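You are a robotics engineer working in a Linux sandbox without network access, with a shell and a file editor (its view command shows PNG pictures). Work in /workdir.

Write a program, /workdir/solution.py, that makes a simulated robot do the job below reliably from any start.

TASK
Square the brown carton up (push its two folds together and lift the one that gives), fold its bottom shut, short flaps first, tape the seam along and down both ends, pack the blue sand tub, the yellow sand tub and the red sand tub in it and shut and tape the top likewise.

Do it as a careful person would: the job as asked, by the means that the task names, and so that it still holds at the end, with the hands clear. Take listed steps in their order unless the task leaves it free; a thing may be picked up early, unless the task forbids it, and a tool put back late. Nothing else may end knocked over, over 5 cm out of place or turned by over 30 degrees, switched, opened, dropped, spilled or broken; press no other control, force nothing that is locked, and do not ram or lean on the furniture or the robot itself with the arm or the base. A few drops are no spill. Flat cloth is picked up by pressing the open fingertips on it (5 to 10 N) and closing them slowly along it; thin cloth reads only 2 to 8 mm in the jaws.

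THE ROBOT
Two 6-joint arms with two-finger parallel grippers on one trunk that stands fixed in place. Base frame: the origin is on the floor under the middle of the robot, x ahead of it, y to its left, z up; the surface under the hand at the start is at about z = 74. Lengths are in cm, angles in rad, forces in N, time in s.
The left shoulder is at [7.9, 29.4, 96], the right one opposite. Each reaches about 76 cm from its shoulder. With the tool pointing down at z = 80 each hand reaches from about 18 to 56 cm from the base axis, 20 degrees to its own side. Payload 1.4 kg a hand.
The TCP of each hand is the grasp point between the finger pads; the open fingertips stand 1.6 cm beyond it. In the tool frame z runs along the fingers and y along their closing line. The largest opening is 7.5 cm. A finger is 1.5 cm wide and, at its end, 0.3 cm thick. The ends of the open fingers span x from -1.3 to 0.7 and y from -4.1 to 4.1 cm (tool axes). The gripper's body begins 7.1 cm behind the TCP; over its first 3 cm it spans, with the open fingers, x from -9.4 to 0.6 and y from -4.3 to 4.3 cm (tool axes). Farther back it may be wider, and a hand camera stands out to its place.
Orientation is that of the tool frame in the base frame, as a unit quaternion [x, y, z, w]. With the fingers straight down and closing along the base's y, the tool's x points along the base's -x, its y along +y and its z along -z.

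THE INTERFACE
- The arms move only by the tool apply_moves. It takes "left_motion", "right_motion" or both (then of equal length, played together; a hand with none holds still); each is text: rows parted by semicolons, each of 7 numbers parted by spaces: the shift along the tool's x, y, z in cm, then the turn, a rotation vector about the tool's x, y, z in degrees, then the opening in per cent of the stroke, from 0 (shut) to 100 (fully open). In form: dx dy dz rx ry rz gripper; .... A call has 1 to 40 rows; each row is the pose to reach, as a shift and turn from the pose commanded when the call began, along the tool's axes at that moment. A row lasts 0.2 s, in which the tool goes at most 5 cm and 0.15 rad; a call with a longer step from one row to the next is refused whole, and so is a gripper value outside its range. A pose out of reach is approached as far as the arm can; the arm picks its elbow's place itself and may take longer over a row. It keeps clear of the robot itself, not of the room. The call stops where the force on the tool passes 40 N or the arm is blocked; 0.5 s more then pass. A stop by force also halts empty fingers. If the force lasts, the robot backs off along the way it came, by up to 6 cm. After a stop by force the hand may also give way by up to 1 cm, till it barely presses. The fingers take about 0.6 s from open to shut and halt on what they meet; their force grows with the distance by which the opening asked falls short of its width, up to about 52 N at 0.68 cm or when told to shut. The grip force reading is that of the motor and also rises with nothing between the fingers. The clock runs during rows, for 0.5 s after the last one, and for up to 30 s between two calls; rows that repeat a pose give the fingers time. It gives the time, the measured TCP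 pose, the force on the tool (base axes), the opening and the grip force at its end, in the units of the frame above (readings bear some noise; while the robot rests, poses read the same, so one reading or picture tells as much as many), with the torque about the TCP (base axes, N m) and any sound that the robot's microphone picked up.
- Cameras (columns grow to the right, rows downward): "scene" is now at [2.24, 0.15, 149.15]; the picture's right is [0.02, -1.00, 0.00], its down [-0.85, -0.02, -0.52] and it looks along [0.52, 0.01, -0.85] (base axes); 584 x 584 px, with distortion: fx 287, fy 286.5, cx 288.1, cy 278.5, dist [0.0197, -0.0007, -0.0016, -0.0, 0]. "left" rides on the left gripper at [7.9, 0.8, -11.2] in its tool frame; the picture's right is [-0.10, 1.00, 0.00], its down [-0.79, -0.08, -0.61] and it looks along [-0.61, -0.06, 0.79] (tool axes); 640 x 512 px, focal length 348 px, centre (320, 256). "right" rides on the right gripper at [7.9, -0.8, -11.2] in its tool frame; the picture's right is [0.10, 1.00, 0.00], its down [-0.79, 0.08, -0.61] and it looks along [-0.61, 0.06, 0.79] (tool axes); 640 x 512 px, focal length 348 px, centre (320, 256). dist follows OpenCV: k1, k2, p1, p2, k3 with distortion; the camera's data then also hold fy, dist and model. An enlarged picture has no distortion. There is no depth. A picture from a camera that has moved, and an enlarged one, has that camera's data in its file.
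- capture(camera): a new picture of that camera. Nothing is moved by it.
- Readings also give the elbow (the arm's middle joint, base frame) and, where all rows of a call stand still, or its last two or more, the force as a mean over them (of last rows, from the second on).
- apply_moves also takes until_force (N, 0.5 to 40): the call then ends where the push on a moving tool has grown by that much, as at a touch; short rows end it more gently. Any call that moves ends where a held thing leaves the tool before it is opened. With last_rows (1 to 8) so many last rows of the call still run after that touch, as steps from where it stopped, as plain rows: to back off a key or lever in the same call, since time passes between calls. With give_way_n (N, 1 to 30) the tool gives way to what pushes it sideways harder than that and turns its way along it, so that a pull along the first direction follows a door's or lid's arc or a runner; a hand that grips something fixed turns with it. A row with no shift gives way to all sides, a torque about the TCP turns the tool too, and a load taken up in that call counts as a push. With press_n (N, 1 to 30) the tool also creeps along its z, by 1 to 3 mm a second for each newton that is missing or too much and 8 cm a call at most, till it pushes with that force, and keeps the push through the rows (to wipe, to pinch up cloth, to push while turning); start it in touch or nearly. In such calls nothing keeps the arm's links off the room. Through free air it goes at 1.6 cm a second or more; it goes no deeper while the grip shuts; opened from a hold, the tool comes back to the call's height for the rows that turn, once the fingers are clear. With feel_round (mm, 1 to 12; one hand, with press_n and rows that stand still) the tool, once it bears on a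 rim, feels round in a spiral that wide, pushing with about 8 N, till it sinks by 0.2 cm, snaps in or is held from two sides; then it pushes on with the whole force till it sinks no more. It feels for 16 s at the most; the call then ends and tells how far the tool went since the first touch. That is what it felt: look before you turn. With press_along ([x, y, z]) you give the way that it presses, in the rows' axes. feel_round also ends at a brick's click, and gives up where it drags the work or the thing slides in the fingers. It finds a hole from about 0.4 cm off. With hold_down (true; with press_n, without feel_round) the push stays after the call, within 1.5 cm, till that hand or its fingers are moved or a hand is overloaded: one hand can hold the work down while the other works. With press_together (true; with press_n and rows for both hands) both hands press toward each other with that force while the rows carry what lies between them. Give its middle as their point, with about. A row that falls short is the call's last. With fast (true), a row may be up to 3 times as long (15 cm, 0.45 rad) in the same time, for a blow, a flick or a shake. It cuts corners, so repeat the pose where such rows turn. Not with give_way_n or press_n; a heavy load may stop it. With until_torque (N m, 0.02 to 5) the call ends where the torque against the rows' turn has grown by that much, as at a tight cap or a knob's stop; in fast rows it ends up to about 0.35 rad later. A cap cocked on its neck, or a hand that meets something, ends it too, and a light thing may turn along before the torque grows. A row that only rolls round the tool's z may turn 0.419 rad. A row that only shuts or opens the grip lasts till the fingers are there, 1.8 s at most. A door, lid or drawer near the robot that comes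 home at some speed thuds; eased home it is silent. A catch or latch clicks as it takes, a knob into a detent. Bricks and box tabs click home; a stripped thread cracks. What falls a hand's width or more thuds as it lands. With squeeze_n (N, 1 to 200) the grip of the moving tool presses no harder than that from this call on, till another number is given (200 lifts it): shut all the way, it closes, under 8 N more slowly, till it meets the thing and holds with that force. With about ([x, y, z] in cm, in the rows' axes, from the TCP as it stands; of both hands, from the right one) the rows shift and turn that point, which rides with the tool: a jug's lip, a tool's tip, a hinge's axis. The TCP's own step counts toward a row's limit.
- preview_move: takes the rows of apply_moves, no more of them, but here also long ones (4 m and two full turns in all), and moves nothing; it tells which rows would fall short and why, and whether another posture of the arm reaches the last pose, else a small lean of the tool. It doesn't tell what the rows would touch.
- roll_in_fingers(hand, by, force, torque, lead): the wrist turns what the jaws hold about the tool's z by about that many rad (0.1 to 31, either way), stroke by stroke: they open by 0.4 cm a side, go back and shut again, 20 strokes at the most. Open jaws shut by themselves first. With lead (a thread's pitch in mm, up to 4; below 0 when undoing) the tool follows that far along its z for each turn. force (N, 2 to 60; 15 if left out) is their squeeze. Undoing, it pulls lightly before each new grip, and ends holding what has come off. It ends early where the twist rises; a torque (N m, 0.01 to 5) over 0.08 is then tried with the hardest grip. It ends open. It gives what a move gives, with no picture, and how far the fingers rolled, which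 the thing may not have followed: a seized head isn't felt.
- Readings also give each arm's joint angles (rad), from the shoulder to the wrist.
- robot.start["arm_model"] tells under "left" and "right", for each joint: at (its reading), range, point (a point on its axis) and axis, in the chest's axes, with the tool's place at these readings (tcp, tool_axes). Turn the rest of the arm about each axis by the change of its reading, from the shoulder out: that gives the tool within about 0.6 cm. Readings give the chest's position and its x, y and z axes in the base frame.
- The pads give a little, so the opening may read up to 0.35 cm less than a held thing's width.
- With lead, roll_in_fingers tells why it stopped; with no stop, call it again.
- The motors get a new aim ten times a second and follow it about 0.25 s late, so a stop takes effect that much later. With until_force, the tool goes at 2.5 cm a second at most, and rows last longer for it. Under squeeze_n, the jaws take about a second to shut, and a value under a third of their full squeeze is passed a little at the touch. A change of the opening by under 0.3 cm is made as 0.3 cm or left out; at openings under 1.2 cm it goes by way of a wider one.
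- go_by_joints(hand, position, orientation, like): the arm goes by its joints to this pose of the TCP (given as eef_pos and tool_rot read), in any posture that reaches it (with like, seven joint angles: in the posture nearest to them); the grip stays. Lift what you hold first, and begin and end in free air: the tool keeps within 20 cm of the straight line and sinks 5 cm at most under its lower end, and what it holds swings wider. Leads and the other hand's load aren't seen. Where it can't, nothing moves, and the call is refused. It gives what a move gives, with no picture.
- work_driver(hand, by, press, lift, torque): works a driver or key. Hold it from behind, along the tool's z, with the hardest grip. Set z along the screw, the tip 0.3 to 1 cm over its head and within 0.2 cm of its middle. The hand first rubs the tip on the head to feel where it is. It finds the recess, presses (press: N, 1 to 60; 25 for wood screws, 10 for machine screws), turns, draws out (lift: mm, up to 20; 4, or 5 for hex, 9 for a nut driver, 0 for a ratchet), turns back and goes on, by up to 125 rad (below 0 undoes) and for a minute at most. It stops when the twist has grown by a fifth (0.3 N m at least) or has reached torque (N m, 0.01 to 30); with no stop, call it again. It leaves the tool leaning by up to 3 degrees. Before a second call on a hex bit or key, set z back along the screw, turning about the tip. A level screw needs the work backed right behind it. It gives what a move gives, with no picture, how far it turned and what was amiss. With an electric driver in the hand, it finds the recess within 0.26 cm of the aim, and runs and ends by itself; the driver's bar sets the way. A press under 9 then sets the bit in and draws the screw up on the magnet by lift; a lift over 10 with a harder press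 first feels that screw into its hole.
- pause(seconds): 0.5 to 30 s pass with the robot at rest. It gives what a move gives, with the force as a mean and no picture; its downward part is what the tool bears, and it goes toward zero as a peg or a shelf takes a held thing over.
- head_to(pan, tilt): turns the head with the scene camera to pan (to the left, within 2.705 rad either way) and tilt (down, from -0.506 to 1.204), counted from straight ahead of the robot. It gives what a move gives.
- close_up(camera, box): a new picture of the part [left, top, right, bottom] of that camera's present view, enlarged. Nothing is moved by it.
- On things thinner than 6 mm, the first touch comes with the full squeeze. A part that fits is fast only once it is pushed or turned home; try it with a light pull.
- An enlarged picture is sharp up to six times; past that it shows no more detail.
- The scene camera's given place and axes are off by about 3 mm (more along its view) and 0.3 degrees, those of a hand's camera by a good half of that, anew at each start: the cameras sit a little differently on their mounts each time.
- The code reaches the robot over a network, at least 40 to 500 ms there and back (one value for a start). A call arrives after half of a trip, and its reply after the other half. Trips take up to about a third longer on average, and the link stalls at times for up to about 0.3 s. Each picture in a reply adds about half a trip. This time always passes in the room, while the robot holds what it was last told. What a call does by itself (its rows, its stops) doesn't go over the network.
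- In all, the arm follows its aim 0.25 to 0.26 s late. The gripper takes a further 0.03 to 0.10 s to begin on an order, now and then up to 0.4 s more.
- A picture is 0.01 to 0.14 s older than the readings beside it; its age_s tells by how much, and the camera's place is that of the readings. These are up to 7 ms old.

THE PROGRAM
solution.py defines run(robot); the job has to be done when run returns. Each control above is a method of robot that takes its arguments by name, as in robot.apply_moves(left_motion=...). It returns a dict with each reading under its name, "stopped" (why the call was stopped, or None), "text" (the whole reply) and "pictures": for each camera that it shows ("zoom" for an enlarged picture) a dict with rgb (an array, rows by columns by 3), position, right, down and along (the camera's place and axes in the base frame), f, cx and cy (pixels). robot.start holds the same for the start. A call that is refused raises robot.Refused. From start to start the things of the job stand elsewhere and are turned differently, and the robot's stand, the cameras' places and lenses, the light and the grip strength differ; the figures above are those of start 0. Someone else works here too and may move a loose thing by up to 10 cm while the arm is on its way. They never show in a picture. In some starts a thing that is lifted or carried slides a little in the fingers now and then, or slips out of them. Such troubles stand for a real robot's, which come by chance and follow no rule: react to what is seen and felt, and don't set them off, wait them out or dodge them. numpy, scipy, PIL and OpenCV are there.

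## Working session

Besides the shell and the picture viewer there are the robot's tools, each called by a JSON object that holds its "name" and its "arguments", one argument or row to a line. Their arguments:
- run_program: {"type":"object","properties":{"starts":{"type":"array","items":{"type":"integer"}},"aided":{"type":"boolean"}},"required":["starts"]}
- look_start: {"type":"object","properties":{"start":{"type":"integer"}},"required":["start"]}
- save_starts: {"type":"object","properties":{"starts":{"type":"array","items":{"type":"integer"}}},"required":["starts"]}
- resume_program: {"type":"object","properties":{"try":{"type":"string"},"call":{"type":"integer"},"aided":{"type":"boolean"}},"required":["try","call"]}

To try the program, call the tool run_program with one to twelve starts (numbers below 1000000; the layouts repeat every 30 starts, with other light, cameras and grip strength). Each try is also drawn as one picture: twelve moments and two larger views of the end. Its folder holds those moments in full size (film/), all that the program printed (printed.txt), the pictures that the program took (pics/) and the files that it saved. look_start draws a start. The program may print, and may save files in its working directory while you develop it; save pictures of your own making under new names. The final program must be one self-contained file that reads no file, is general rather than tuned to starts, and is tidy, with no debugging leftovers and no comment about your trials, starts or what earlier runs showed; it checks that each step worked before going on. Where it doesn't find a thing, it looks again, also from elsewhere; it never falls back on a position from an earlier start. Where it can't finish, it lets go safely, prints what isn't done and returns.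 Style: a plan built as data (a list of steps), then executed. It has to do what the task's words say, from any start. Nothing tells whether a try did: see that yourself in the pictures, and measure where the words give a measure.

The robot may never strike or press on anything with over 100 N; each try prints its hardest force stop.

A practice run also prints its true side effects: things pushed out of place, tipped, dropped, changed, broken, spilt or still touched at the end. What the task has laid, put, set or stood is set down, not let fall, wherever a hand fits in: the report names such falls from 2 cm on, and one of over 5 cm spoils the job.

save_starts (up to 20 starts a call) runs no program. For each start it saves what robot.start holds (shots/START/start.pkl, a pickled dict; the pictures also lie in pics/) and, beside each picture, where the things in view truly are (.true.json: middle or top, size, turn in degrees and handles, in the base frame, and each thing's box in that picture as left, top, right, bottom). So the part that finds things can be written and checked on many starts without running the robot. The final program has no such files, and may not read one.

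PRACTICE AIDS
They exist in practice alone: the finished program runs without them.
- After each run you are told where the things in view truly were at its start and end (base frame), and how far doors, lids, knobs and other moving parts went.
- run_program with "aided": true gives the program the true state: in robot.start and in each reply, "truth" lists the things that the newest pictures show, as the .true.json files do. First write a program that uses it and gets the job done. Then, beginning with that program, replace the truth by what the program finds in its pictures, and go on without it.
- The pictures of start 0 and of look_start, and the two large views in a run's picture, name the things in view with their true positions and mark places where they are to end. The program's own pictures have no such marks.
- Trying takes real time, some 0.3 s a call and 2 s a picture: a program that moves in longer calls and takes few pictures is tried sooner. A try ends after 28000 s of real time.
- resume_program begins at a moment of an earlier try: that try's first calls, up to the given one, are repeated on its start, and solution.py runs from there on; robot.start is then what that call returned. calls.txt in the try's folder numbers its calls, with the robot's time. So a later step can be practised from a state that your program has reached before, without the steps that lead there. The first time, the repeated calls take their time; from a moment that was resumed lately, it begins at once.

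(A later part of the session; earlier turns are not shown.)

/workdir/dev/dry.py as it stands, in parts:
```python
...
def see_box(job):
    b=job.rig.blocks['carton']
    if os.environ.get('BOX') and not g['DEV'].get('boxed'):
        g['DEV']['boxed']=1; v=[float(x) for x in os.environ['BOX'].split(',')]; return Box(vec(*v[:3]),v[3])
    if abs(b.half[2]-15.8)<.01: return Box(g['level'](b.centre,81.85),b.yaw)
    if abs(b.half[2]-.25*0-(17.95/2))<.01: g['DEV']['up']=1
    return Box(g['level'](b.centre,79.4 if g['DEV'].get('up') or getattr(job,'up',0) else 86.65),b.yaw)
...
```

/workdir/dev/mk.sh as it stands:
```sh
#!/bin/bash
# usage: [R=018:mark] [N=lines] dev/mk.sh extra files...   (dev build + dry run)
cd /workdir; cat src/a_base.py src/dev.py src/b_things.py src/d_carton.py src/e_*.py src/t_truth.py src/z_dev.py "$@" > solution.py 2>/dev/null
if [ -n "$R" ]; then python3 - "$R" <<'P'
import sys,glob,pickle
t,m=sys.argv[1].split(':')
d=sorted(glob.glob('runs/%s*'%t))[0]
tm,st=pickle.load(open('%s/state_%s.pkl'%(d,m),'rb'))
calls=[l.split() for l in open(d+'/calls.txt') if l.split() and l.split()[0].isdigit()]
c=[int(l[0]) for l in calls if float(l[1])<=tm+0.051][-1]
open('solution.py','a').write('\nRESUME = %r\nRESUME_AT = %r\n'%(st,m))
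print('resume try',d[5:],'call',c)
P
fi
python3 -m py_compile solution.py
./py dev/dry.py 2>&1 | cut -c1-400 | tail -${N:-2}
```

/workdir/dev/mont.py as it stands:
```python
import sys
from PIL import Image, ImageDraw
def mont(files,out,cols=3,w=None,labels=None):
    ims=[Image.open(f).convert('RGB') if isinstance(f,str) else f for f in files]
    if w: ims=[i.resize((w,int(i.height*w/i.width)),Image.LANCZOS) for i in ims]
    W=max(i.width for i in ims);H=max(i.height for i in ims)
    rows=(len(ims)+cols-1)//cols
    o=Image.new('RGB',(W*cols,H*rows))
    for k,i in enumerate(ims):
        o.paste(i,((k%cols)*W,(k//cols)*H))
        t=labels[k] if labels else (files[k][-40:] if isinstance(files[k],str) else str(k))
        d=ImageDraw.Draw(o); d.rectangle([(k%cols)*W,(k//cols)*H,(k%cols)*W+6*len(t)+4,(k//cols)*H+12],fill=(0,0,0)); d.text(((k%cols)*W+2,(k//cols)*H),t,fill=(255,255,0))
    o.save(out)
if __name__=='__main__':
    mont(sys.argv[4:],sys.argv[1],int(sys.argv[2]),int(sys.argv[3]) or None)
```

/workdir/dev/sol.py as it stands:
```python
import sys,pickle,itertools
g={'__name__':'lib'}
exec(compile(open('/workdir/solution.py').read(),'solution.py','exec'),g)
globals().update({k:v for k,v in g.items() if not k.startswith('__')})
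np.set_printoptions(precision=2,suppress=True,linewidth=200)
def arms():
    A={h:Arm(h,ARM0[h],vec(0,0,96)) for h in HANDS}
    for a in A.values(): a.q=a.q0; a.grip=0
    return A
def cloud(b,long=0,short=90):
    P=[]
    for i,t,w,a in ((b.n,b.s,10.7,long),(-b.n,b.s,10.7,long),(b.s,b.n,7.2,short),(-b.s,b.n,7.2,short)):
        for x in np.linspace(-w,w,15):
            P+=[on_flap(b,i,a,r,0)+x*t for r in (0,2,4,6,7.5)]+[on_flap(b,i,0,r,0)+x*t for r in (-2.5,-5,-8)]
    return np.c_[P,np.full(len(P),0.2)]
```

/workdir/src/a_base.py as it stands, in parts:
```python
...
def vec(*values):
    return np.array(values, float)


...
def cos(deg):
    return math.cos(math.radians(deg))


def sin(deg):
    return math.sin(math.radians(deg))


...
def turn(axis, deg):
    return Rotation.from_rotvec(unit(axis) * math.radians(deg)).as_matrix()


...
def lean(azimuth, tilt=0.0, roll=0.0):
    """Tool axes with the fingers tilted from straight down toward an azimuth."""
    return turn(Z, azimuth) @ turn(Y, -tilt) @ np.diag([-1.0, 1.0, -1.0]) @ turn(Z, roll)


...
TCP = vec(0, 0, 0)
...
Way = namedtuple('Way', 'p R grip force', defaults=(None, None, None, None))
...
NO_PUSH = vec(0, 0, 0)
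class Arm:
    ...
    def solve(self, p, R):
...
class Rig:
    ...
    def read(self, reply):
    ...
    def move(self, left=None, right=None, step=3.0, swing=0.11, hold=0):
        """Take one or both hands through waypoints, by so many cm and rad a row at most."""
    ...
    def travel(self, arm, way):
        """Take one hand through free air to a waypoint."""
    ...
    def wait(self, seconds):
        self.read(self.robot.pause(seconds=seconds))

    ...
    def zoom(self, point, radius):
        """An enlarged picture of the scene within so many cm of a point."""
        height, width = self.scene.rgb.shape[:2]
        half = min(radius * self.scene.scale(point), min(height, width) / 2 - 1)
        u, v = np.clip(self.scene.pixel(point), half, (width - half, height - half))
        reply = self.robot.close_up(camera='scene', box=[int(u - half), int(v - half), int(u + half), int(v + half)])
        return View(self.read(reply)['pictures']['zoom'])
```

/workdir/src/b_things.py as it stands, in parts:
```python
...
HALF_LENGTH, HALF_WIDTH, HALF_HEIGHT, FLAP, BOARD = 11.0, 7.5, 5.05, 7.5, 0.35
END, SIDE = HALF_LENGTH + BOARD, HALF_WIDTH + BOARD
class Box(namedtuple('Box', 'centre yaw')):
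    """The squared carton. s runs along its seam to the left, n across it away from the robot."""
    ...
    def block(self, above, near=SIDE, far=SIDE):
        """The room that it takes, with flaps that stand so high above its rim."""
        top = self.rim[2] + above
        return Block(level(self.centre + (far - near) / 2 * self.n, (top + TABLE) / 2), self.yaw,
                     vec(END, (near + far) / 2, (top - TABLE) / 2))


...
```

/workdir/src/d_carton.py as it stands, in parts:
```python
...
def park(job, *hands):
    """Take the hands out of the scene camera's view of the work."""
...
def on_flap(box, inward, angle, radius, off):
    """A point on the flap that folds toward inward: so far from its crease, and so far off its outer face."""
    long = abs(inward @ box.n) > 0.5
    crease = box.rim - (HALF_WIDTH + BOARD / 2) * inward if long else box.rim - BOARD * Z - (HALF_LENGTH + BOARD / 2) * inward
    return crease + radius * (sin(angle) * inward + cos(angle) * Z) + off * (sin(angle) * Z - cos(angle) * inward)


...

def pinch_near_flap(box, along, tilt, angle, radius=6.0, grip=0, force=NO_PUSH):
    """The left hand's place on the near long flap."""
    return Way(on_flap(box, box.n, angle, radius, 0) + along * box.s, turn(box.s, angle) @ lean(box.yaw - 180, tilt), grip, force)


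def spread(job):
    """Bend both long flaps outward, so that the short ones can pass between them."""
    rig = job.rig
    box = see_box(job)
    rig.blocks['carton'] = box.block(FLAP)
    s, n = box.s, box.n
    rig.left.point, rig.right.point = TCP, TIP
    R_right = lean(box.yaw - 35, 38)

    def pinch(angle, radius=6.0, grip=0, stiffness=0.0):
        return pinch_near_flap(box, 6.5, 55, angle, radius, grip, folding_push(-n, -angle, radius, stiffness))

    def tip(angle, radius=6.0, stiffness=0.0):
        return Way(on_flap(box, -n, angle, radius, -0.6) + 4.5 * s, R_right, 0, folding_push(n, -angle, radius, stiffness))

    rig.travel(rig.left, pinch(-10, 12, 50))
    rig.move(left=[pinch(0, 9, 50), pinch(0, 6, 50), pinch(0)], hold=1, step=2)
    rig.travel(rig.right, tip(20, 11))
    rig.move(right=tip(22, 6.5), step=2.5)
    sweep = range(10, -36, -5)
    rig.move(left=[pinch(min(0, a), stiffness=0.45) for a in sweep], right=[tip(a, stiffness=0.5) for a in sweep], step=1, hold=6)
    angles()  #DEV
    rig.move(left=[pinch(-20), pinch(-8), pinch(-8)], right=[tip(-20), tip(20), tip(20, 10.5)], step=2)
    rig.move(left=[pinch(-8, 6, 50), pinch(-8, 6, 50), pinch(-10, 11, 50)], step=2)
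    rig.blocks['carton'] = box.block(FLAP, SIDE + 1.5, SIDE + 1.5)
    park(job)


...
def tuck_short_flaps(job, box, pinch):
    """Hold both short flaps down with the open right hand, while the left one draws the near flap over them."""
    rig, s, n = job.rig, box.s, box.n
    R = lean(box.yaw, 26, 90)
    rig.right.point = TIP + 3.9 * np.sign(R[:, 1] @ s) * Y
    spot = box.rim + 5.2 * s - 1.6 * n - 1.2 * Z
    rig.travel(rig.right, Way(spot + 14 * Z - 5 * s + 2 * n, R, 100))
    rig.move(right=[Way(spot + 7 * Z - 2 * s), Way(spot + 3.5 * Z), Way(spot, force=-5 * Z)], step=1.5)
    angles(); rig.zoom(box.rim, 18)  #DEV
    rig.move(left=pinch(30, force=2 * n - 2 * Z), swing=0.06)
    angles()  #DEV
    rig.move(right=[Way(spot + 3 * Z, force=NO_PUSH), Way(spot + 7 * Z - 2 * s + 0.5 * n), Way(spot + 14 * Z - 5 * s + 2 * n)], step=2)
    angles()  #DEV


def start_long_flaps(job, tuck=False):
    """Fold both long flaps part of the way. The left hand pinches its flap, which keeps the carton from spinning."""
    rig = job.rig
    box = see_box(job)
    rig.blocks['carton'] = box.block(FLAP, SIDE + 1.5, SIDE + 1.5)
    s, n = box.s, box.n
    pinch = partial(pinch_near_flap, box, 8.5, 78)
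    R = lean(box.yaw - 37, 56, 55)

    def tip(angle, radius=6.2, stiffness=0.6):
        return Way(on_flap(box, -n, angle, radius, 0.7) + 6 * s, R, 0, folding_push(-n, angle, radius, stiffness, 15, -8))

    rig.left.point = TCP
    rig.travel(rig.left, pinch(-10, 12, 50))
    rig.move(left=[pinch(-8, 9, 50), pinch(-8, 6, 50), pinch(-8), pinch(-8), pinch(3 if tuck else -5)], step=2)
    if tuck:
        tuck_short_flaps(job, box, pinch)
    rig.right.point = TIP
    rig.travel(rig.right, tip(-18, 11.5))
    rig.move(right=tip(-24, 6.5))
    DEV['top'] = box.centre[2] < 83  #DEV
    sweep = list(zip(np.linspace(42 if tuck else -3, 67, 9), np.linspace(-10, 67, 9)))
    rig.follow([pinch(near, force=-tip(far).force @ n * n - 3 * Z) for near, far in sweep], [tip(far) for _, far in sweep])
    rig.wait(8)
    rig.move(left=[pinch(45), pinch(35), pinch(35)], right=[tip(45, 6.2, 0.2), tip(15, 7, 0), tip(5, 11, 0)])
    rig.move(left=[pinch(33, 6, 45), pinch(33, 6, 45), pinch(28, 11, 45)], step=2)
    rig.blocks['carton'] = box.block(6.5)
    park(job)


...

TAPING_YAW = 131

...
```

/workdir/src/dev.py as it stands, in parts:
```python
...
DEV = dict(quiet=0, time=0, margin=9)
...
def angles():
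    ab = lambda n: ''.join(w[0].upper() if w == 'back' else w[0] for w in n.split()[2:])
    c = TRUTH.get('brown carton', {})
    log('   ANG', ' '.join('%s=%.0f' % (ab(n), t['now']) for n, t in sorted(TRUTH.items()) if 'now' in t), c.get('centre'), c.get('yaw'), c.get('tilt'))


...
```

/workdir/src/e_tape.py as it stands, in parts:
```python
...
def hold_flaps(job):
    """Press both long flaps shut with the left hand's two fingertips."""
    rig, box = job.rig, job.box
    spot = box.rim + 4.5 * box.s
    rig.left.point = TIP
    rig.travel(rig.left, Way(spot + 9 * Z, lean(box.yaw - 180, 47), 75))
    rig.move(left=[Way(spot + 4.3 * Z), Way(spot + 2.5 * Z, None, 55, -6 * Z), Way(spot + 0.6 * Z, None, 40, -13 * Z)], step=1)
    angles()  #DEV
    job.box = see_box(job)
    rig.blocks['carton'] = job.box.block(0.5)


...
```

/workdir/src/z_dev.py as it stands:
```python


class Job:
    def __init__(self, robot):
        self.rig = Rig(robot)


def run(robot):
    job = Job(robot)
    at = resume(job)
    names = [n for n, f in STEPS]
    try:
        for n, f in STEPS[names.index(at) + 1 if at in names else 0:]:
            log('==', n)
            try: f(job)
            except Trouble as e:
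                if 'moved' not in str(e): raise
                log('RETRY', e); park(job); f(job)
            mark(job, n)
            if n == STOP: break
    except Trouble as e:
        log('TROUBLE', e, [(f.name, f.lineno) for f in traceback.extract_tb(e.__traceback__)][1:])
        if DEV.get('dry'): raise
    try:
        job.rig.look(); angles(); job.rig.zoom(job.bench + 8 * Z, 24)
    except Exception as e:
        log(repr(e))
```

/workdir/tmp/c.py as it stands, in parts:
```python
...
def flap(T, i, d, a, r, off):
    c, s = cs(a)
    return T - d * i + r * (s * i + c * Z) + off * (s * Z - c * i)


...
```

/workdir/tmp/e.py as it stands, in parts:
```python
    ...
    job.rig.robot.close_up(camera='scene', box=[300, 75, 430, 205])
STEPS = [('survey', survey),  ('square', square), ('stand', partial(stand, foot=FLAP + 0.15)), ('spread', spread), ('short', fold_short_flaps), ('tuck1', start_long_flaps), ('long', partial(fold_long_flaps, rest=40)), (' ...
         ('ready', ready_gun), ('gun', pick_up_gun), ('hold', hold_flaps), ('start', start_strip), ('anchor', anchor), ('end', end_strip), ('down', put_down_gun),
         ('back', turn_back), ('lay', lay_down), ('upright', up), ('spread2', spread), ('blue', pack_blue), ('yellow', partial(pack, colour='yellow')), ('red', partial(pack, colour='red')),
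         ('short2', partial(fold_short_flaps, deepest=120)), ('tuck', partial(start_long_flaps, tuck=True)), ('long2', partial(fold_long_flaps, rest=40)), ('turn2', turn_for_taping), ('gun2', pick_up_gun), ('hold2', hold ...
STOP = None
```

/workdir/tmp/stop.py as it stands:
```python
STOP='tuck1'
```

View /workdir/tmp/m.png

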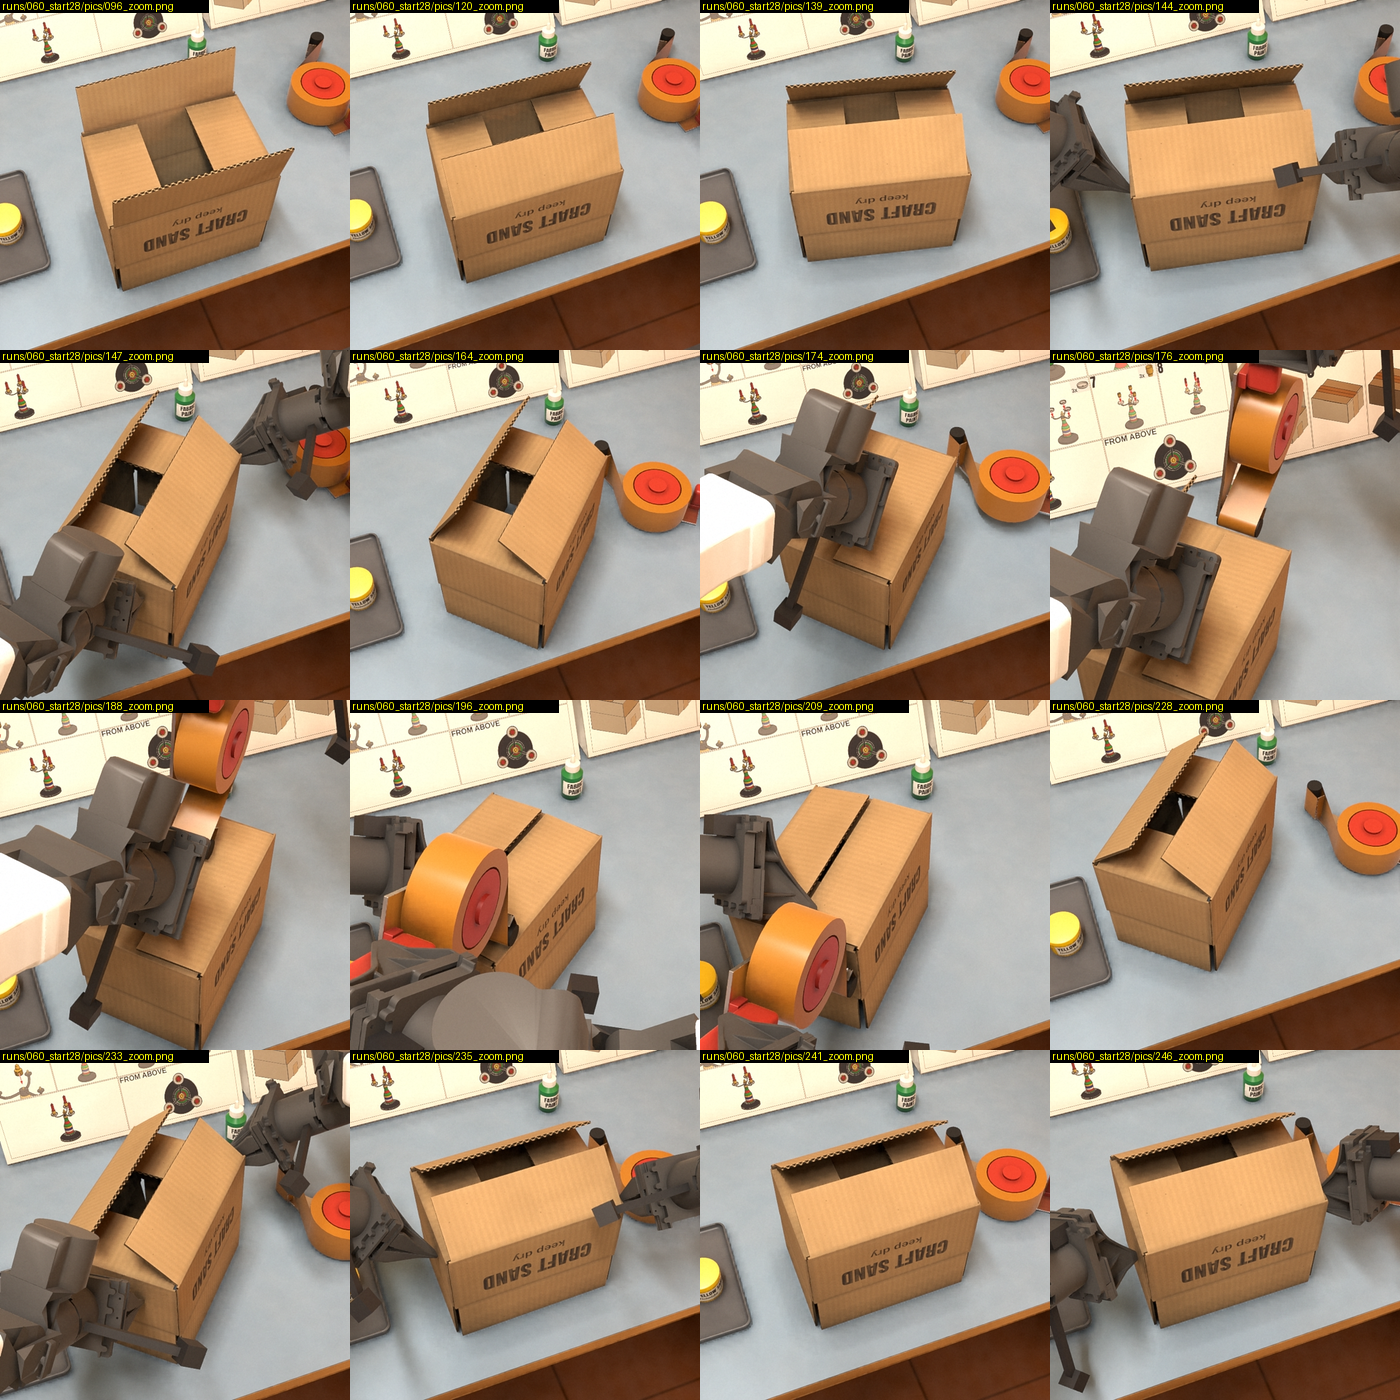

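```bash
cd /workdir
cat > tmp/s.py <<'P'
from sol import *
A=arms()
def pinch(box,inward,along,tilt,angle,flip,radius=6.0):
    side=np.sign(along)
    up=sin(angle)*inward+cos(angle)*Z
    z=-cos(tilt)*up-sin(tilt)*side*box.s
    x=sin(tilt)*up-cos(tilt)*side*box.s
    if flip: x=-x
    R=np.column_stack([x,np.cross(z,x),z])
    return on_flap(box,inward,angle,radius,0)+along*box.s,R
for hand,sg,al in (('right',-1,-8.5),('left',-1,8.5),('left',1,8.5),('right',1,-8.5)):
  for yaw in (75,90,105):
    for tilt in (30,45,60,75):
      out=[]
      for c in ((45,-20,86.65),(50,-16,86.65),(46,-23,86.65),(45,-20,79.4),(50,-23,79.4)):
        box=Box(vec(*c),yaw); ok=''
        a=A[hand]; a.q=a.q0
        for ang in (80,60,40,25,10,-5):
            q,m=a.solve(*pinch(box,sg*box.n,al,tilt,ang,0))
            if m>0: a.q=q
            ok+='#' if m>.12 else '+' if m>0 else '.'
        out.append(ok[::-1])
      if sum(o.count('#') for o in out)>12: print(hand,'far' if sg<0 else 'near',yaw,tilt,*out)
P
time ./py tmp/s.py
```

```text
right far 75 30 +##### .##### .##### #####. .####.
right far 75 45 +##### +##### .##### #####. +#####
right far 75 60 +##### ###### .##### #####+ .#####
right far 75 75 .###++ ###### ..##++ ####++ .+##++
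right far 90 30 .##### .+#### .+#### .####+ .#####
right far 90 45 .+#### ..#### ..#### .##### ..####
right far 90 60 ..###+ ..#### ..+##+ .+###+ ..+##+
right far 105 30 ..#### ..#### ..#### .+#### ..####
right far 105 45 ..+### ...### ...### ..#### ...###
left far 75 30 ..#### ...### ...### ..#### ...###
left far 75 45 ..#### ...### ...### ..#### ...###
left far 75 60 ..#### ...### ...### ..#### ...###
real	0m40.348s
user	0m40.364s
sys	0m0.076s
```

```bash
cd /workdir && sed -i 's/al,tilt,ang,0)/al,tilt,ang,1)/' tmp/s.py && time ./py tmp/s.py
```

```text
right far 75 30 .####+ .##### .##### #####. .####.
right far 75 45 .####+ .##### .##### #####. .####.
right far 75 60 +##### +##### .##### #####. .####+
right far 90 30 .##### .+#### .+#### .####. .####+
right far 90 45 .+#### ..#### ..#+## .####. .+####
left far 75 30 ...### ...### ...### ..#### ...###
left far 75 45 ..#### ...### ...### ..#### ...###
left far 75 60 ..#### ...### ..#### ..#### ...###
left far 75 75 ..#### ..#### ..#### .##### ...###
left far 90 30 ..#### ...### ...### ..#### ...###
left far 90 45 ..#### ..#### ..#### .##### ..####
left far 90 60 .##### .##### .##### ###### ..####
left far 90 75 ###### ###### ###### ###### .#####
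left far 105 30 ..#### ..#### ...### .##### ...###
left far 105 45 .##### .##### .##### ###### .#####
left far 105 60 ###### ###### ###### ###### ######
left far 105 75 ###### ###### ###### #####+ ######
left near 75 75 ####.. ##.... ###... ####.. ###...
left near 90 60 ####.. ###... ####.. #####. ###...
left near 90 75 ###### ###### ###### ###### ######
left near 105 45 #####+ ###... ####.. #####+ ###...
left near 105 60 ###### ###### ###### ###### ######
left near 105 75 ###### ###### ###### ###### ######
real	0m32.357s
user	0m32.484s
sys	0m0.068s
```

```bash
cd /workdir && python3 - <<'P'
s=open('src/d_carton.py').read()
a=s.index('def start_long_flaps'); b=s.index('TAPING_YAW = 131')
s=s[:a]+'''def fold_long_flap(job, side, tuck=False):
    """Pinch the near (-1) or the far (1) long flap by its left end, and keep it folded till its crease has set."""
    rig, arm = job.rig, job.rig.left
    box = see_box(job)
    rig.blocks['carton'] = box.block(FLAP, SIDE + 1.5, SIDE + 1.5)

    def pinch(angle, grip=0, push=0.0, back=0.0):
        way = pinch_long_flap(box, side, 9.0, 76, angle, 6.2, grip, -push * Z)
        return way._replace(p=way.p - back * way.R[:, 2])

    arm.point = TCP
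    rig.travel(arm, pinch(-5, 55, 0, 7))
    rig.move(left=[pinch(-5, 55), pinch(-5), pinch(-5)], step=2)
    if tuck:
        tuck_short_flaps(job, box, pinch)
    for angle in range(30 if tuck else 0, 81, 10):
        rig.move(left=pinch(angle, 0, 5), swing=0.07)
        angles()  #DEV
    rig.wait(8); rig.zoom(box.rim, 18)
    angles()  #DEV
    rig.move(left=[pinch(60, 0, 3), pinch(50), pinch(50, 40), pinch(50, 40), pinch(50, 40, 0, 7)], step=2)
    park(job, 'left')


'''+s[b:]
a=s.index('def pinch_near_flap'); b=s.index('def spread')
s=s[:a]+'''def pinch_long_flap(box, side, along, tilt, angle, radius=6.0, grip=0, force=NO_PUSH):
    """The left hand's place on the near (-1) or the far (1) long flap."""
    R = turn(box.s, -side * angle) @ lean(box.yaw - 180, tilt)
    return Way(on_flap(box, -side * box.n, angle, radius, 0) + along * box.s, R, grip, force)


'''+s[b:]
s=s.replace('pinch_near_flap(box, 6.5','pinch_long_flap(box, -1, 6.5').replace("pinch(30, force=2 * n - 2 * Z)","pinch(30, 0, 2)")
open('src/d_carton.py','w').write(s)
s=open('src/e_tape.py').read()
s=s.replace("""lean(box.yaw - 180, 47), 75))
    rig.move(left=[Way(spot + 4.3 * Z), Way(spot + 2.5 * Z, None, 55, -6 * Z), Way(spot + 0.6 * Z, None, 40, -13 * Z)], step=1)""","""lean(box.yaw - 180, 47), 100))
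    rig.move(left=Way(spot + 4.2 * Z), step=1.5)
    angles(); rig.zoom(box.rim, 18)  #DEV
    rig.move(left=[Way(spot + 3.4 * Z, None, 80, -4 * Z), Way(spot + 2.3 * Z, None, 58, -9 * Z), Way(spot + 0.6 * Z, None, 40, -13 * Z)], step=1)""")
open('src/e_tape.py','w').write(s)
s=open('tmp/e.py').read()
s=s.replace("('tuck1', start_long_flaps), ('long', partial(fold_long_flaps, rest=40))","('far', partial(fold_long_flap, side=1)), ('near', partial(fold_long_flap, side=-1))")
s=s.replace("('tuck', partial(start_long_flaps, tuck=True)), ('long2', partial(fold_long_flaps, rest=40))","('near2', partial(fold_long_flap, side=-1, tuck=True)), ('far2', partial(fold_long_flap, side=1))")
open('tmp/e.py','w').write(s)
P
echo "STOP='hold'" > tmp/stop.py; R=059:short N=300 dev/mk.sh tmp/e.py tmp/stop.py | grep -v "^t[0-9]" | awk -f dev/corners.awk | cut -c1-900
```

```text
resume try 059_start28 call 71
far 0.24, near 0.25, turn 0.14, ready 0.38, gun 0.39, hold 0.51, DRY OK arms gap 14.5 time 133 cpu 1.1
```

{"name": "resume_program", "arguments": {
  "try": "059_start28",
  "call": 71,
  "aided": true
}}

```text
start 28: the program ran to its end; ended at 353 s after 73 calls; force stops 0; side effects: sand carton back bottom is still touched; sand carton front bottom is still touched; tape gun is still touched; picture: runs/061_start28/film.png
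truly, at the start (base frame, cm): brown carton middle [51.5, -16.0, 74.2], turned -90.0 degrees; blue sand tub middle [49.5, 13.7, 76.5], turned -109.0 degrees; brown carton inside top [47.0, -16.0, 81.8], turned -90.0 degrees; yellow sand tub middle [52.3, 4.3, 76.5], turned -71.0 degrees; red sand tub middle [58.5, 12.0, 76.5], turned -102.0 degrees; brown carton left bottom flap middle [43.0, -12.5, 74.8], turned to 0.0 degrees (shut 90.0, open 0.0); brown carton front bottom flap middle [42.6, -16.0, 74.2], turned to 0.0 degrees (shut 90.0, open 0.0); brown carton back bottom flap middle [42.6, -31.0, 75.1], turned to 0.0 degrees (shut 90.0, open 0.0); brown carton left wall middle [51.5, -12.5, 74.8], turned to 2.0 degrees (shut 90.0, open 0.0); brown carton back wall middle [51.5, -31.0, 75.1], turned to 178.0 degrees (shut 90.0, open 0.0); brown carton left top flap middle [60.0, -12.5, 74.8], turned to 0.0 degrees (shut 90.0, open 0.0); brown carton front top flap middle [60.4, -16.0, 74.2], turned to 0.0 degrees (shut 90.0, open 0.0); folded yellow t-shirt middle [51.8, 35.8, 77.1], turned -89.0 degrees; folded yellow t-shirt middle [52.9, 35.1, 75.0], turned -91.0 degrees; brown carton back top flap middle [60.4, -31.0, 75.1], turned to 0.0 degrees (shut 90.0, open 0.0); order tray middle [53.5, 9.0, 74.6], turned -90.0 degrees
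truly, at the end (base frame, cm): brown carton middle [42.6, -25.8, 86.6], turned -45.0 degrees; blue sand tub middle [49.5, 13.7, 76.5], turned -109.0 degrees; brown carton inside top [48.0, -20.4, 91.1], turned -45.0 degrees; yellow sand tub middle [52.3, 4.3, 76.5], turned -71.0 degrees; brown carton left bottom flap middle [42.8, -15.3, 91.3], turned to 90.0 degrees (shut 90.0, open 0.0); brown carton back bottom flap middle [50.9, -17.8, 91.7], turned to 90.0 degrees (shut 90.0, open 0.0); brown carton left wall middle [40.2, -12.5, 86.6], turned to 89.3 degrees (shut 90.0, open 0.0); brown carton front bottom flap middle [45.3, -23.1, 91.7], turned to 90.3 degrees (shut 90.0, open 0.0); red tape gun middle [50.6, -46.7, 80.7], turned 52.0 degrees; brown carton back wall middle [53.6, -15.1, 86.6], turned to 90.7 degrees (shut 90.0, open 0.0); brown carton right bottom flap middle [53.3, -25.6, 91.3], turned to 90.0 degrees (shut 90.0, open 0.0); brown carton left top flap middle [40.2, -12.5, 78.1], turned to 0.2 degrees (shut 90.0, open 0.0); brown carton back top flap middle [53.5, -15.1, 77.8], turned to 0.5 degrees (shut 90.0, open 0.0); brown carton front top flap middle [42.7, -25.7, 77.8], turned to 1.6 degrees (shut 90.0, open 0.0); brown carton right wall middle [56.0, -28.3, 86.6], turned to 89.3 degrees (shut 90.0, open 0.0); tea towel middle [52.7, -73.9, 76.1], its own corners [[41.5, -74.5, 74.1], [50.6, -78.7, 74.1], [65.5, -76.2, 74.1], [51.2, -76.6, 79.9]], 20% lying open
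truly, parts that move: brown carton left bottom flap turns from 90 (shut) to 0 (open) degrees: 0 at the start, 0 to 90 on the way, 90 at the end; brown carton front bottom flap turns from 90 (shut) to 0 (open) degrees: 0 at the start, -11.5 to 90.3 on the way, 90.3 at the end; brown carton back bottom flap turns from 90 (shut) to 0 (open) degrees: 0 at the start, -5.8 to 90 on the way, 90 at the end; brown carton left wall turns from 90 (shut) to 0 (open) degrees: 2 at the start, 2 to 89.9 on the way, 89.3 at the end; brown carton back wall turns from 90 (shut) to 0 (open) degrees: 178 at the start, 90.1 to 178 on the way, 90.7 at the end; brown carton left top flap turns from 90 (shut) to 0 (open) degrees: 0 at the start, 0 to 0.3 on the way, 0.2 at the end; brown carton front top flap turns from 90 (shut) to 0 (open) degrees: 0 at the start, 0 to 2.1 on the way, 1.6 at the end; brown carton back top flap turns from 90 (shut) to 0 (open) degrees: 0 at the start, 0 to 2.2 on the way, 0.5 at the end
```

```bash
cd /workdir; D=$(ls -d runs/061*); cat $D/log.txt | cut -c1-150 | grep -v "^t.*e(-\?0.[0-5] -\?0.[0-5] -\?0.[0-5]) w...\s*$" | grep -v "^MARK" | sed 's/ [Bflr]tf=-\?[0-9]*//g; s/ [Bl]w=[0-9]*//g; s/F(0.0 0.0 -5.0)//; s/F(-0.0 -0.0 -5.0)//'; ./py dev/mont.py tmp/m.png 4 300 $(ls $D/pics/*zoom.png | sed -n '2,5p;8,11p')
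```

```text
== far
   CARTON (44.7 -20.1 86.6) yaw 90 roll -0 pitch -180 a 87 cost 0.04 9
   ANG Bbf=-6 fbf=-11 lbf=90 rbf=90 rw=87 [37.0, -19.7, 86.6] -90.0 90
t202 l (52.4 -11.1 97.9) e(-0.0 -0.0 0.1) lag(-0.5 0.7 -4.3) w0.2 
   ANG Bbf=-1 fbf=-12 lbf=88 rbf=86 rw=87 [37.0, -19.8, 86.7] -90.0 90
t204 l (51.3 -11.1 97.8) e(-0.0 -0.0 0.1) lag(-0.7 0.8 -4.5) w0.2 
   ANG Bbf=9 fbf=-12 lbf=88 rbf=86 rw=88 [36.9, -19.8, 86.7] -90.0 90
t205 l (50.3 -11.1 97.5) e(-0.1 0.0 0.1) lag(-0.7 0.8 -4.8) w0.2 
   ANG Bbf=18 fbf=-12 lbf=88 rbf=86 rw=88 [36.9, -19.8, 86.7] -91.0 90
t206 l (49.3 -11.1 97.1) e(-0.1 -0.0 0.1) lag(-0.8 0.9 -5.0) w0.2 
   ANG Bbf=28 fbf=-12 lbf=88 rbf=87 rw=89 [36.8, -19.9, 86.7] -91.0 90
t208 l (48.4 -11.1 96.4) e(-0.1 -0.0 0.2) lag(-0.9 0.9 -5.3) w0.2 
   ANG Bbf=38 fbf=-12 lbf=88 rbf=87 rw=89 [36.9, -19.9, 86.6] -91.0 90
t209 l (47.7 -11.1 95.7) e(0.0 0.0 0.1) lag(-0.9 0.8 -5.4) w0.2 
   ANG Bbf=49 fbf=-12 lbf=88 rbf=88 rw=89 [37.0, -19.9, 86.6] -91.0 90
t211 l (47.0 -11.1 94.8) e(-0.1 -0.0 0.1) lag(-0.7 0.8 -5.5) w0.2 
   ANG Bbf=59 fbf=-12 lbf=88 rbf=88 rw=89 [37.0, -19.9, 86.6] -91.0 90
t212 l (46.6 -11.1 93.8) e(-0.1 -0.0 0.1) lag(-0.6 0.7 -5.6) w0.2 
   ANG Bbf=69 fbf=-12 lbf=88 rbf=89 rw=89 [37.0, -19.9, 86.6] -91.0 90
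t213 l (46.3 -11.1 92.8) e(-0.1 -0.0 0.0) lag(-0.4 0.5 -5.5) w0.2 
   ANG Bbf=79 fbf=-12 lbf=89 rbf=89 rw=89 [37.1, -19.9, 86.6] -91.0 90
   ANG Bbf=79 fbf=-12 lbf=89 rbf=89 rw=89 [37.1, -19.9, 86.6] -91.0 90
== near
   CARTON (44.8 -20.4 86.6) yaw 89 roll 0 pitch -180 a 88 cost 0.03 9
   ANG Bbf=46 fbf=-12 lbf=88 rbf=88 rw=88 [37.1, -20.1, 86.6] -91.0 90
t243 l (37.2 -11.3 97.9) e(0.2 0.1 0.1) lag(-0.8 0.8 -4.1) w0.2 
   ANG Bbf=45 fbf=-2 lbf=88 rbf=86 rw=90 [37.5, -20.2, 86.6] -91.0 90
t244 l (38.3 -11.3 97.8) e(0.1 -0.0 0.1) lag(-0.6 0.8 -3.8) w0.2 
   ANG Bbf=45 fbf=8 lbf=88 rbf=86 rw=90 [37.5, -20.3, 86.6] -91.0 90
t246 l (39.3 -11.4 97.5) e(0.2 0.1 0.1) lag(-0.6 0.6 -3.5) w0.2 
   ANG Bbf=45 fbf=18 lbf=88 rbf=87 rw=90 [37.6, -20.3, 86.7] -90.0 90
t247 l (40.3 -11.4 97.1) e(0.2 0.0 0.1) lag(-0.5 0.5 -3.3) w0.2 
   ANG Bbf=45 fbf=28 lbf=88 rbf=87 rw=90 [37.6, -20.3, 86.7] -90.0 90
t248 l (41.2 -11.4 96.4) e(0.2 -0.0 0.1) lag(-0.4 0.4 -3.2) w0.2 
   ANG Bbf=45 fbf=38 lbf=88 rbf=87 rw=90 [37.6, -20.3, 86.7] -90.0 90
t250 l (42.0 -11.4 95.7) e(0.3 -0.0 0.1) lag(-0.4 0.3 -3.0) w0.2 
   ANG Bbf=45 fbf=48 lbf=88 rbf=87 rw=89 [37.6, -20.4, 86.6] -90.0 90
t251 l (42.6 -11.4 94.8) e(0.4 -0.0 0.0) lag(-0.5 0.2 -2.8) w0.2 
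   ANG Bbf=45 fbf=58 lbf=88 rbf=87 rw=90 [37.6, -20.4, 86.6] -90.0 90
t252 l (43.0 -11.4 93.8) e(0.3 -0.0 0.0) lag(-0.4 0.2 -2.6) w0.2 
   ANG Bbf=45 fbf=69 lbf=89 rbf=88 rw=89 [37.7, -20.4, 86.6] -90.0 90
t254 l (43.3 -11.4 92.8) e(0.3 0.0 -0.0) lag(-0.5 0.1 -2.5) w0.2 
   ANG Bbf=45 fbf=79 lbf=89 rbf=89 rw=89 [37.6, -20.4, 86.6] -90.0 90
   ANG Bbf=45 fbf=79 lbf=89 rbf=89 rw=89 [37.6, -20.4, 86.6] -90.0 90
== turn
   CARTON (45.2 -20.3 86.6) yaw 90 roll 0 pitch -180 a 89 cost 0.02 8
   ANG Bbf=45 fbf=46 lbf=88 rbf=87 rw=89 [37.5, -20.2, 86.6] -90.0 90
t284 l (42.2 -8.8 87.6) e(0.2 -0.0 0.2) F(-0.0 -5.0 0.0)lag(-0.6 -1.7 1.3) w0.0 r (42.2 -31.9 87.6) e(0.0 -0.0 0.1) F(0.0 5.0 0.0)lag(-0.8 2.3 0.0) w0
t285 l (42.2 -8.8 87.6) e(0.2 -0.0 0.2) F(-0.0 -5.0 0.0)lag(-0.6 -1.7 1.3) w0.0 r (42.2 -31.9 87.6) e(0.0 -0.0 0.1) F(0.0 5.0 0.0)lag(-0.8 2.3 0.0) w0
   CARTON (45.3 -19.7 86.6) yaw 90 roll 0 pitch 180 a 89 cost 0.02 11
t290 l (37.6 -14.6 87.6) e(0.5 0.2 0.4) F(3.6 -3.5 0.0)lag(1.1 -1.4 2.5) w0.0 r (54.3 -30.7 87.6) e(-0.0 -0.4 0.0) F(-3.6 3.5 0.0)lag(-1.5 2.2 -0.1) w
   CARTON (48.1 -20.3 86.6) yaw 135 roll -0 pitch 180 a 89 cost 0.03 11
== ready
== gun
   CARTON (48.1 -20.3 86.6) yaw 135 roll 0 pitch 180 a 89 cost 0.02 7
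   ANG fbf=46 lbf=88 rbf=87 rw=89 [42.6, -25.7, 86.6] -45.0 90
== hold
t348 l (44.9 -17.1 95.9) e(0.0 -0.1 0.9) w7.5 
   ANG Bbf=46 fbf=48 lbf=88 rbf=87 rw=89 [42.6, -25.8, 86.6] -45.0 90
t351 l (44.9 -17.1 92.3) e(-0.6 0.6 -0.2) F(0.0 0.0 -13.0)lag(-3.5 4.5 -10.2) w2.9 
   ANG Bbf=90 fbf=90 lbf=90 rbf=90 rw=89 [42.6, -25.8, 86.6] -45.0 90
   CARTON (48.1 -20.4 86.6) yaw 135 roll 0 pitch -180 a 89 cost 0.02 11
   ANG Bbf=90 fbf=90 lbf=90 rbf=90 rw=89 [42.6, -25.8, 86.6] -45.0 90
   ANG Bbf=90 fbf=90 lbf=90 rbf=90 rw=89 [42.6, -25.8, 86.6] -45.0 90
```

View /workdir/tmp/m.png

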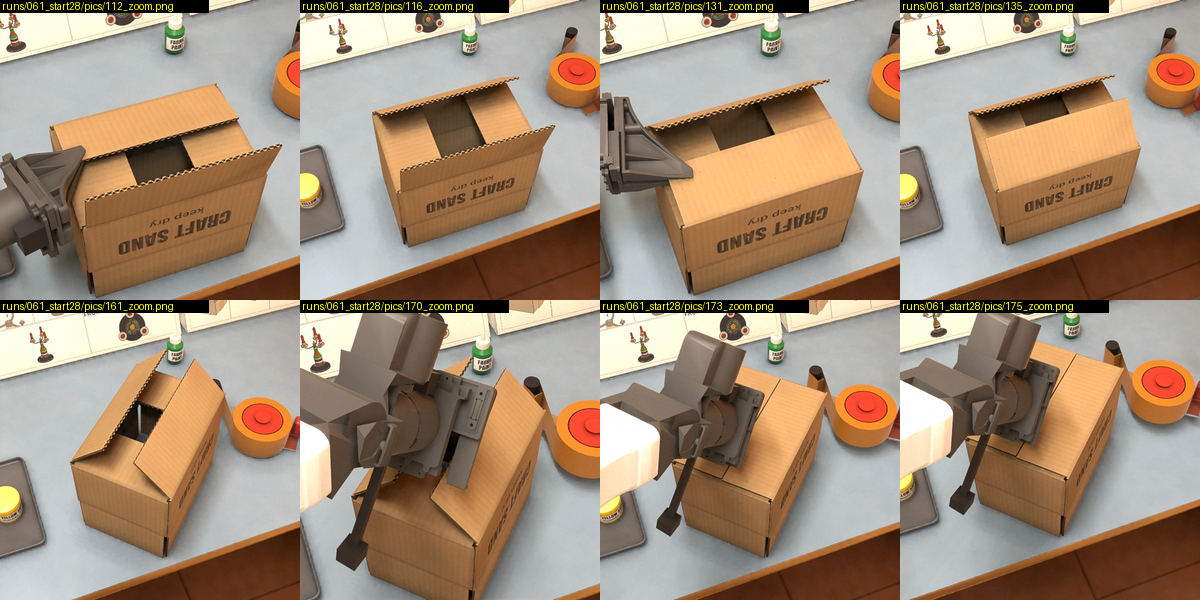

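```bash
cd /workdir
sed -i "s/side=-1, tuck=True)/side=-1)/" tmp/e.py; sed -i "s/range(30 if tuck else 0, 81, 10)/(0, 10, 20, 30, 45, 60, 75, 84)/" src/d_carton.py; echo "STOP='far2'" > tmp/stop.py; BOX=46,-20.1,79.2,88 R=057:short2 N=300 dev/mk.sh tmp/e.py tmp/stop.py | grep -v "^t[0-9]" | awk -f dev/corners.awk | cut -c1-900
```

```text
resume try 057_start28 call 300
near2 0.22, far2 0.02, DRY OK arms gap 30.1 time 67 cpu 0.5
```

{"name": "resume_program", "arguments": {
  "try": "057_start28",
  "call": 300,
  "aided": true
}}

```text
start 28: the program ran to its end; ended at 986 s after 35 calls; force stops 0; side effects: none; picture: runs/062_start28/film.png
truly, at the start (base frame, cm): brown carton middle [51.5, -16.0, 74.2], turned -90.0 degrees; blue sand tub middle [49.5, 13.7, 76.5], turned -109.0 degrees; brown carton inside top [47.0, -16.0, 81.8], turned -90.0 degrees; yellow sand tub middle [52.3, 4.3, 76.5], turned -71.0 degrees; red sand tub middle [58.5, 12.0, 76.5], turned -102.0 degrees; brown carton left bottom flap middle [43.0, -12.5, 74.8], turned to 0.0 degrees (shut 90.0, open 0.0); brown carton front bottom flap middle [42.6, -16.0, 74.2], turned to 0.0 degrees (shut 90.0, open 0.0); brown carton back bottom flap middle [42.6, -31.0, 75.1], turned to 0.0 degrees (shut 90.0, open 0.0); brown carton left wall middle [51.5, -12.5, 74.8], turned to 2.0 degrees (shut 90.0, open 0.0); brown carton back wall middle [51.5, -31.0, 75.1], turned to 178.0 degrees (shut 90.0, open 0.0); brown carton left top flap middle [60.0, -12.5, 74.8], turned to 0.0 degrees (shut 90.0, open 0.0); brown carton front top flap middle [60.4, -16.0, 74.2], turned to 0.0 degrees (shut 90.0, open 0.0); folded yellow t-shirt middle [51.8, 35.8, 77.1], turned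 -89.0 degrees; folded yellow t-shirt middle [52.9, 35.1, 75.0], turned -91.0 degrees; brown carton back top flap middle [60.4, -31.0, 75.1], turned to 0.0 degrees (shut 90.0, open 0.0); order tray middle [53.5, 9.0, 74.6], turned -90.0 degrees
truly, at the end (base frame, cm): brown carton middle [53.2, -22.1, 79.2], turned -99.0 degrees; blue sand tub middle [50.4, -21.4, 76.4], turned -19.0 degrees; red sand tub middle [49.7, -27.0, 76.8], turned 102.0 degrees; brown carton right wall middle [43.9, -32.0, 79.2], turned to 89.8 degrees (shut 90.0, open 0.0); brown carton right top flap middle [44.5, -28.3, 84.1], turned to 86.8 degrees (shut 90.0, open 0.0); folded yellow t-shirt middle [51.8, 35.8, 77.1], turned -89.0 degrees; brown carton back top flap middle [40.8, -20.2, 86.9], turned to 47.1 degrees (shut 90.0, open 0.0); red tape gun middle [51.1, -47.5, 76.9], turned 52.0 degrees; folded yellow t-shirt middle [52.9, 35.1, 75.0], turned -91.0 degrees; brown carton back wall middle [38.0, -19.8, 79.3], turned to 90.2 degrees (shut 90.0, open 0.0); brown carton front top flap middle [50.4, -21.7, 86.8], turned to 48.2 degrees (shut 90.0, open 0.0); brown carton back bottom flap middle [41.8, -20.4, 74.2], turned to 89.9 degrees (shut 90.0, open 0.0)
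truly, parts that move: brown carton left bottom flap turns from 90 (shut) to 0 (open) degrees: 0 at the start, 0 to 0 on the way, 0 at the end; brown carton front bottom flap turns from 90 (shut) to 0 (open) degrees: 0 at the start, 0 to 90 on the way, 90 at the end; brown carton back bottom flap turns from 90 (shut) to 0 (open) degrees: 0 at the start, 0 to 90 on the way, 89.9 at the end; brown carton left wall turns from 90 (shut) to 0 (open) degrees: 2 at the start, 2 to 89.8 on the way, 89.8 at the end; brown carton back wall turns from 90 (shut) to 0 (open) degrees: 178 at the start, 90.2 to 178 on the way, 90.2 at the end; brown carton left top flap turns from 90 (shut) to 0 (open) degrees: 0 at the start, 0 to 89.3 on the way, 86.9 at the end; brown carton front top flap turns from 90 (shut) to 0 (open) degrees: 0 at the start, -5.3 to 83.4 on the way, 48.2 at the end; brown carton back top flap turns from 90 (shut) to 0 (open) degrees: 0 at the start, -11.4 to 82.8 on the way, 47.1 at the end
```

```bash
cd /workdir; D=$(ls -d runs/062*); grep -v "^MARK\|^t" $D/log.txt | cut -c1-150 | sed 's/ [Bflr]bf=-\?[0-9]*//g; s/ [Bl]w=[0-9]*//g'
```

```text
== near2
   CARTON (46.1 -20.1 79.2) yaw 88 roll -0 pitch -0 a 89 cost 0.01 7
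   ANG Btf=-11 rtf=78 rw=89 [53.7, -20.3, 79.2] -92.0 90
   ANG Btf=-1 ftf=-5 ltf=78 rtf=78 rw=89 [54.0, -20.3, 79.2] -93.0 90
   ANG Btf=9 ftf=-5 ltf=78 rtf=78 rw=89 [54.0, -20.3, 79.2] -93.0 90
   ANG Btf=15 ftf=-5 ltf=78 rtf=79 rw=90 [54.7, -20.8, 79.2] -92.0 89
   ANG Btf=16 ftf=-5 ltf=79 rtf=80 rw=90 [55.4, -20.8, 79.3] -91.0 84
   ANG Btf=17 ftf=-5 ltf=80 rtf=80 rw=90 [56.2, -20.8, 79.2] -91.0 76
   ANG Btf=19 ftf=-5 ltf=80 rtf=81 rw=90 [56.7, -20.7, 79.2] -91.0 70
   ANG Btf=21 ftf=-5 ltf=82 rtf=82 rw=90 [57.2, -20.6, 79.3] -90.0 65
   ANG Btf=26 ftf=-5 ltf=83 rtf=84 rw=90 [57.1, -20.5, 79.5] -91.0 65
   ANG Btf=83 ftf=-5 ltf=89 rtf=89 rw=90 [53.3, -21.5, 79.2] -97.0 90
== far2
   CARTON (45.7 -20.6 79.2) yaw 82 roll -0 pitch -0 a 90 cost 0.02 7
   ANG Btf=47 ftf=-5 rtf=87 rw=90 [53.3, -21.6, 79.2] -98.0 90
   ANG Btf=47 ftf=-2 ltf=86 rtf=87 rw=90 [53.2, -21.6, 79.2] -97.0 90
   ANG Btf=47 ftf=8 ltf=86 rtf=87 rw=90 [53.2, -21.6, 79.2] -97.0 90
   ANG Btf=47 ftf=17 ltf=86 rtf=87 rw=90 [53.1, -21.6, 79.2] -97.0 90
   ANG Btf=47 ftf=27 ltf=86 rtf=87 rw=90 [53.1, -21.6, 79.2] -97.0 90
   ANG Btf=47 ftf=43 ltf=86 rtf=87 rw=90 [53.0, -21.7, 79.2] -99.0 90
   ANG Btf=47 ftf=58 ltf=88 rtf=88 rw=90 [53.0, -21.8, 79.2] -99.0 90
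   ANG Btf=47 ftf=74 ltf=89 rtf=89 rw=90 [53.1, -21.8, 79.2] -99.0 90
   ANG Btf=47 ftf=83 ltf=89 rtf=89 rw=90 [53.1, -21.8, 79.2] -99.0 90
   ANG Btf=47 ftf=83 ltf=89 rtf=89 rw=90 [53.1, -21.8, 79.2] -99.0 90
   ANG Btf=47 ftf=48 ltf=87 rtf=87 rw=90 [53.2, -22.1, 79.2] -99.0 90
```

```bash
cd /workdir
sed -i "s/('near2', partial(fold_long_flap, side=-1))/('near2', partial(fold_long_flap, side=-1, tuck=True))/" tmp/e.py; sed -i "s/in (0, 10, 20, 30, 45, 60, 75, 84):/in (0, 15, 30, 45, 60, 75, 84)[3 * tuck:]:/; s/pinch(30, 0, 2)/pinch(34, 0, 2)/" src/d_carton.py; R=061:hold N=300 dev/mk.sh tmp/e.py | grep -v "^t[0-9]" | awk -f dev/corners.awk | cut -c1-900
```

```text
resume try 061_start28 call 140
start 0.47, anchor 0.70, end 0.61, end 0.46, down 0.38, back 0.17, lay 0.38, upright 0.14, spread2 0.38/2.7,    direct blue -1
   pass blue (49.5 13.7 78.6) (39.5 2.0 78.2) 2.187322595292486
   TUB None
blue 0.34,    direct yellow 3
   TUB None
yellow 0.38,    direct red -1
   pass red (58.5 12.0 78.6) (39.5 2.0 78.2) 3
   TUB None
red 0.29, short2 0.38/1.7, near2 0.12, far2 0.01, turn2 0.14, gun2 0.39, hold2 0.52, start2 0.45, anchor2 0.72, end2 0.37, end2 0.29, down2 0.38, home 0.38, DRY OK arms gap 1.7 time 591 cpu 8.2
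```

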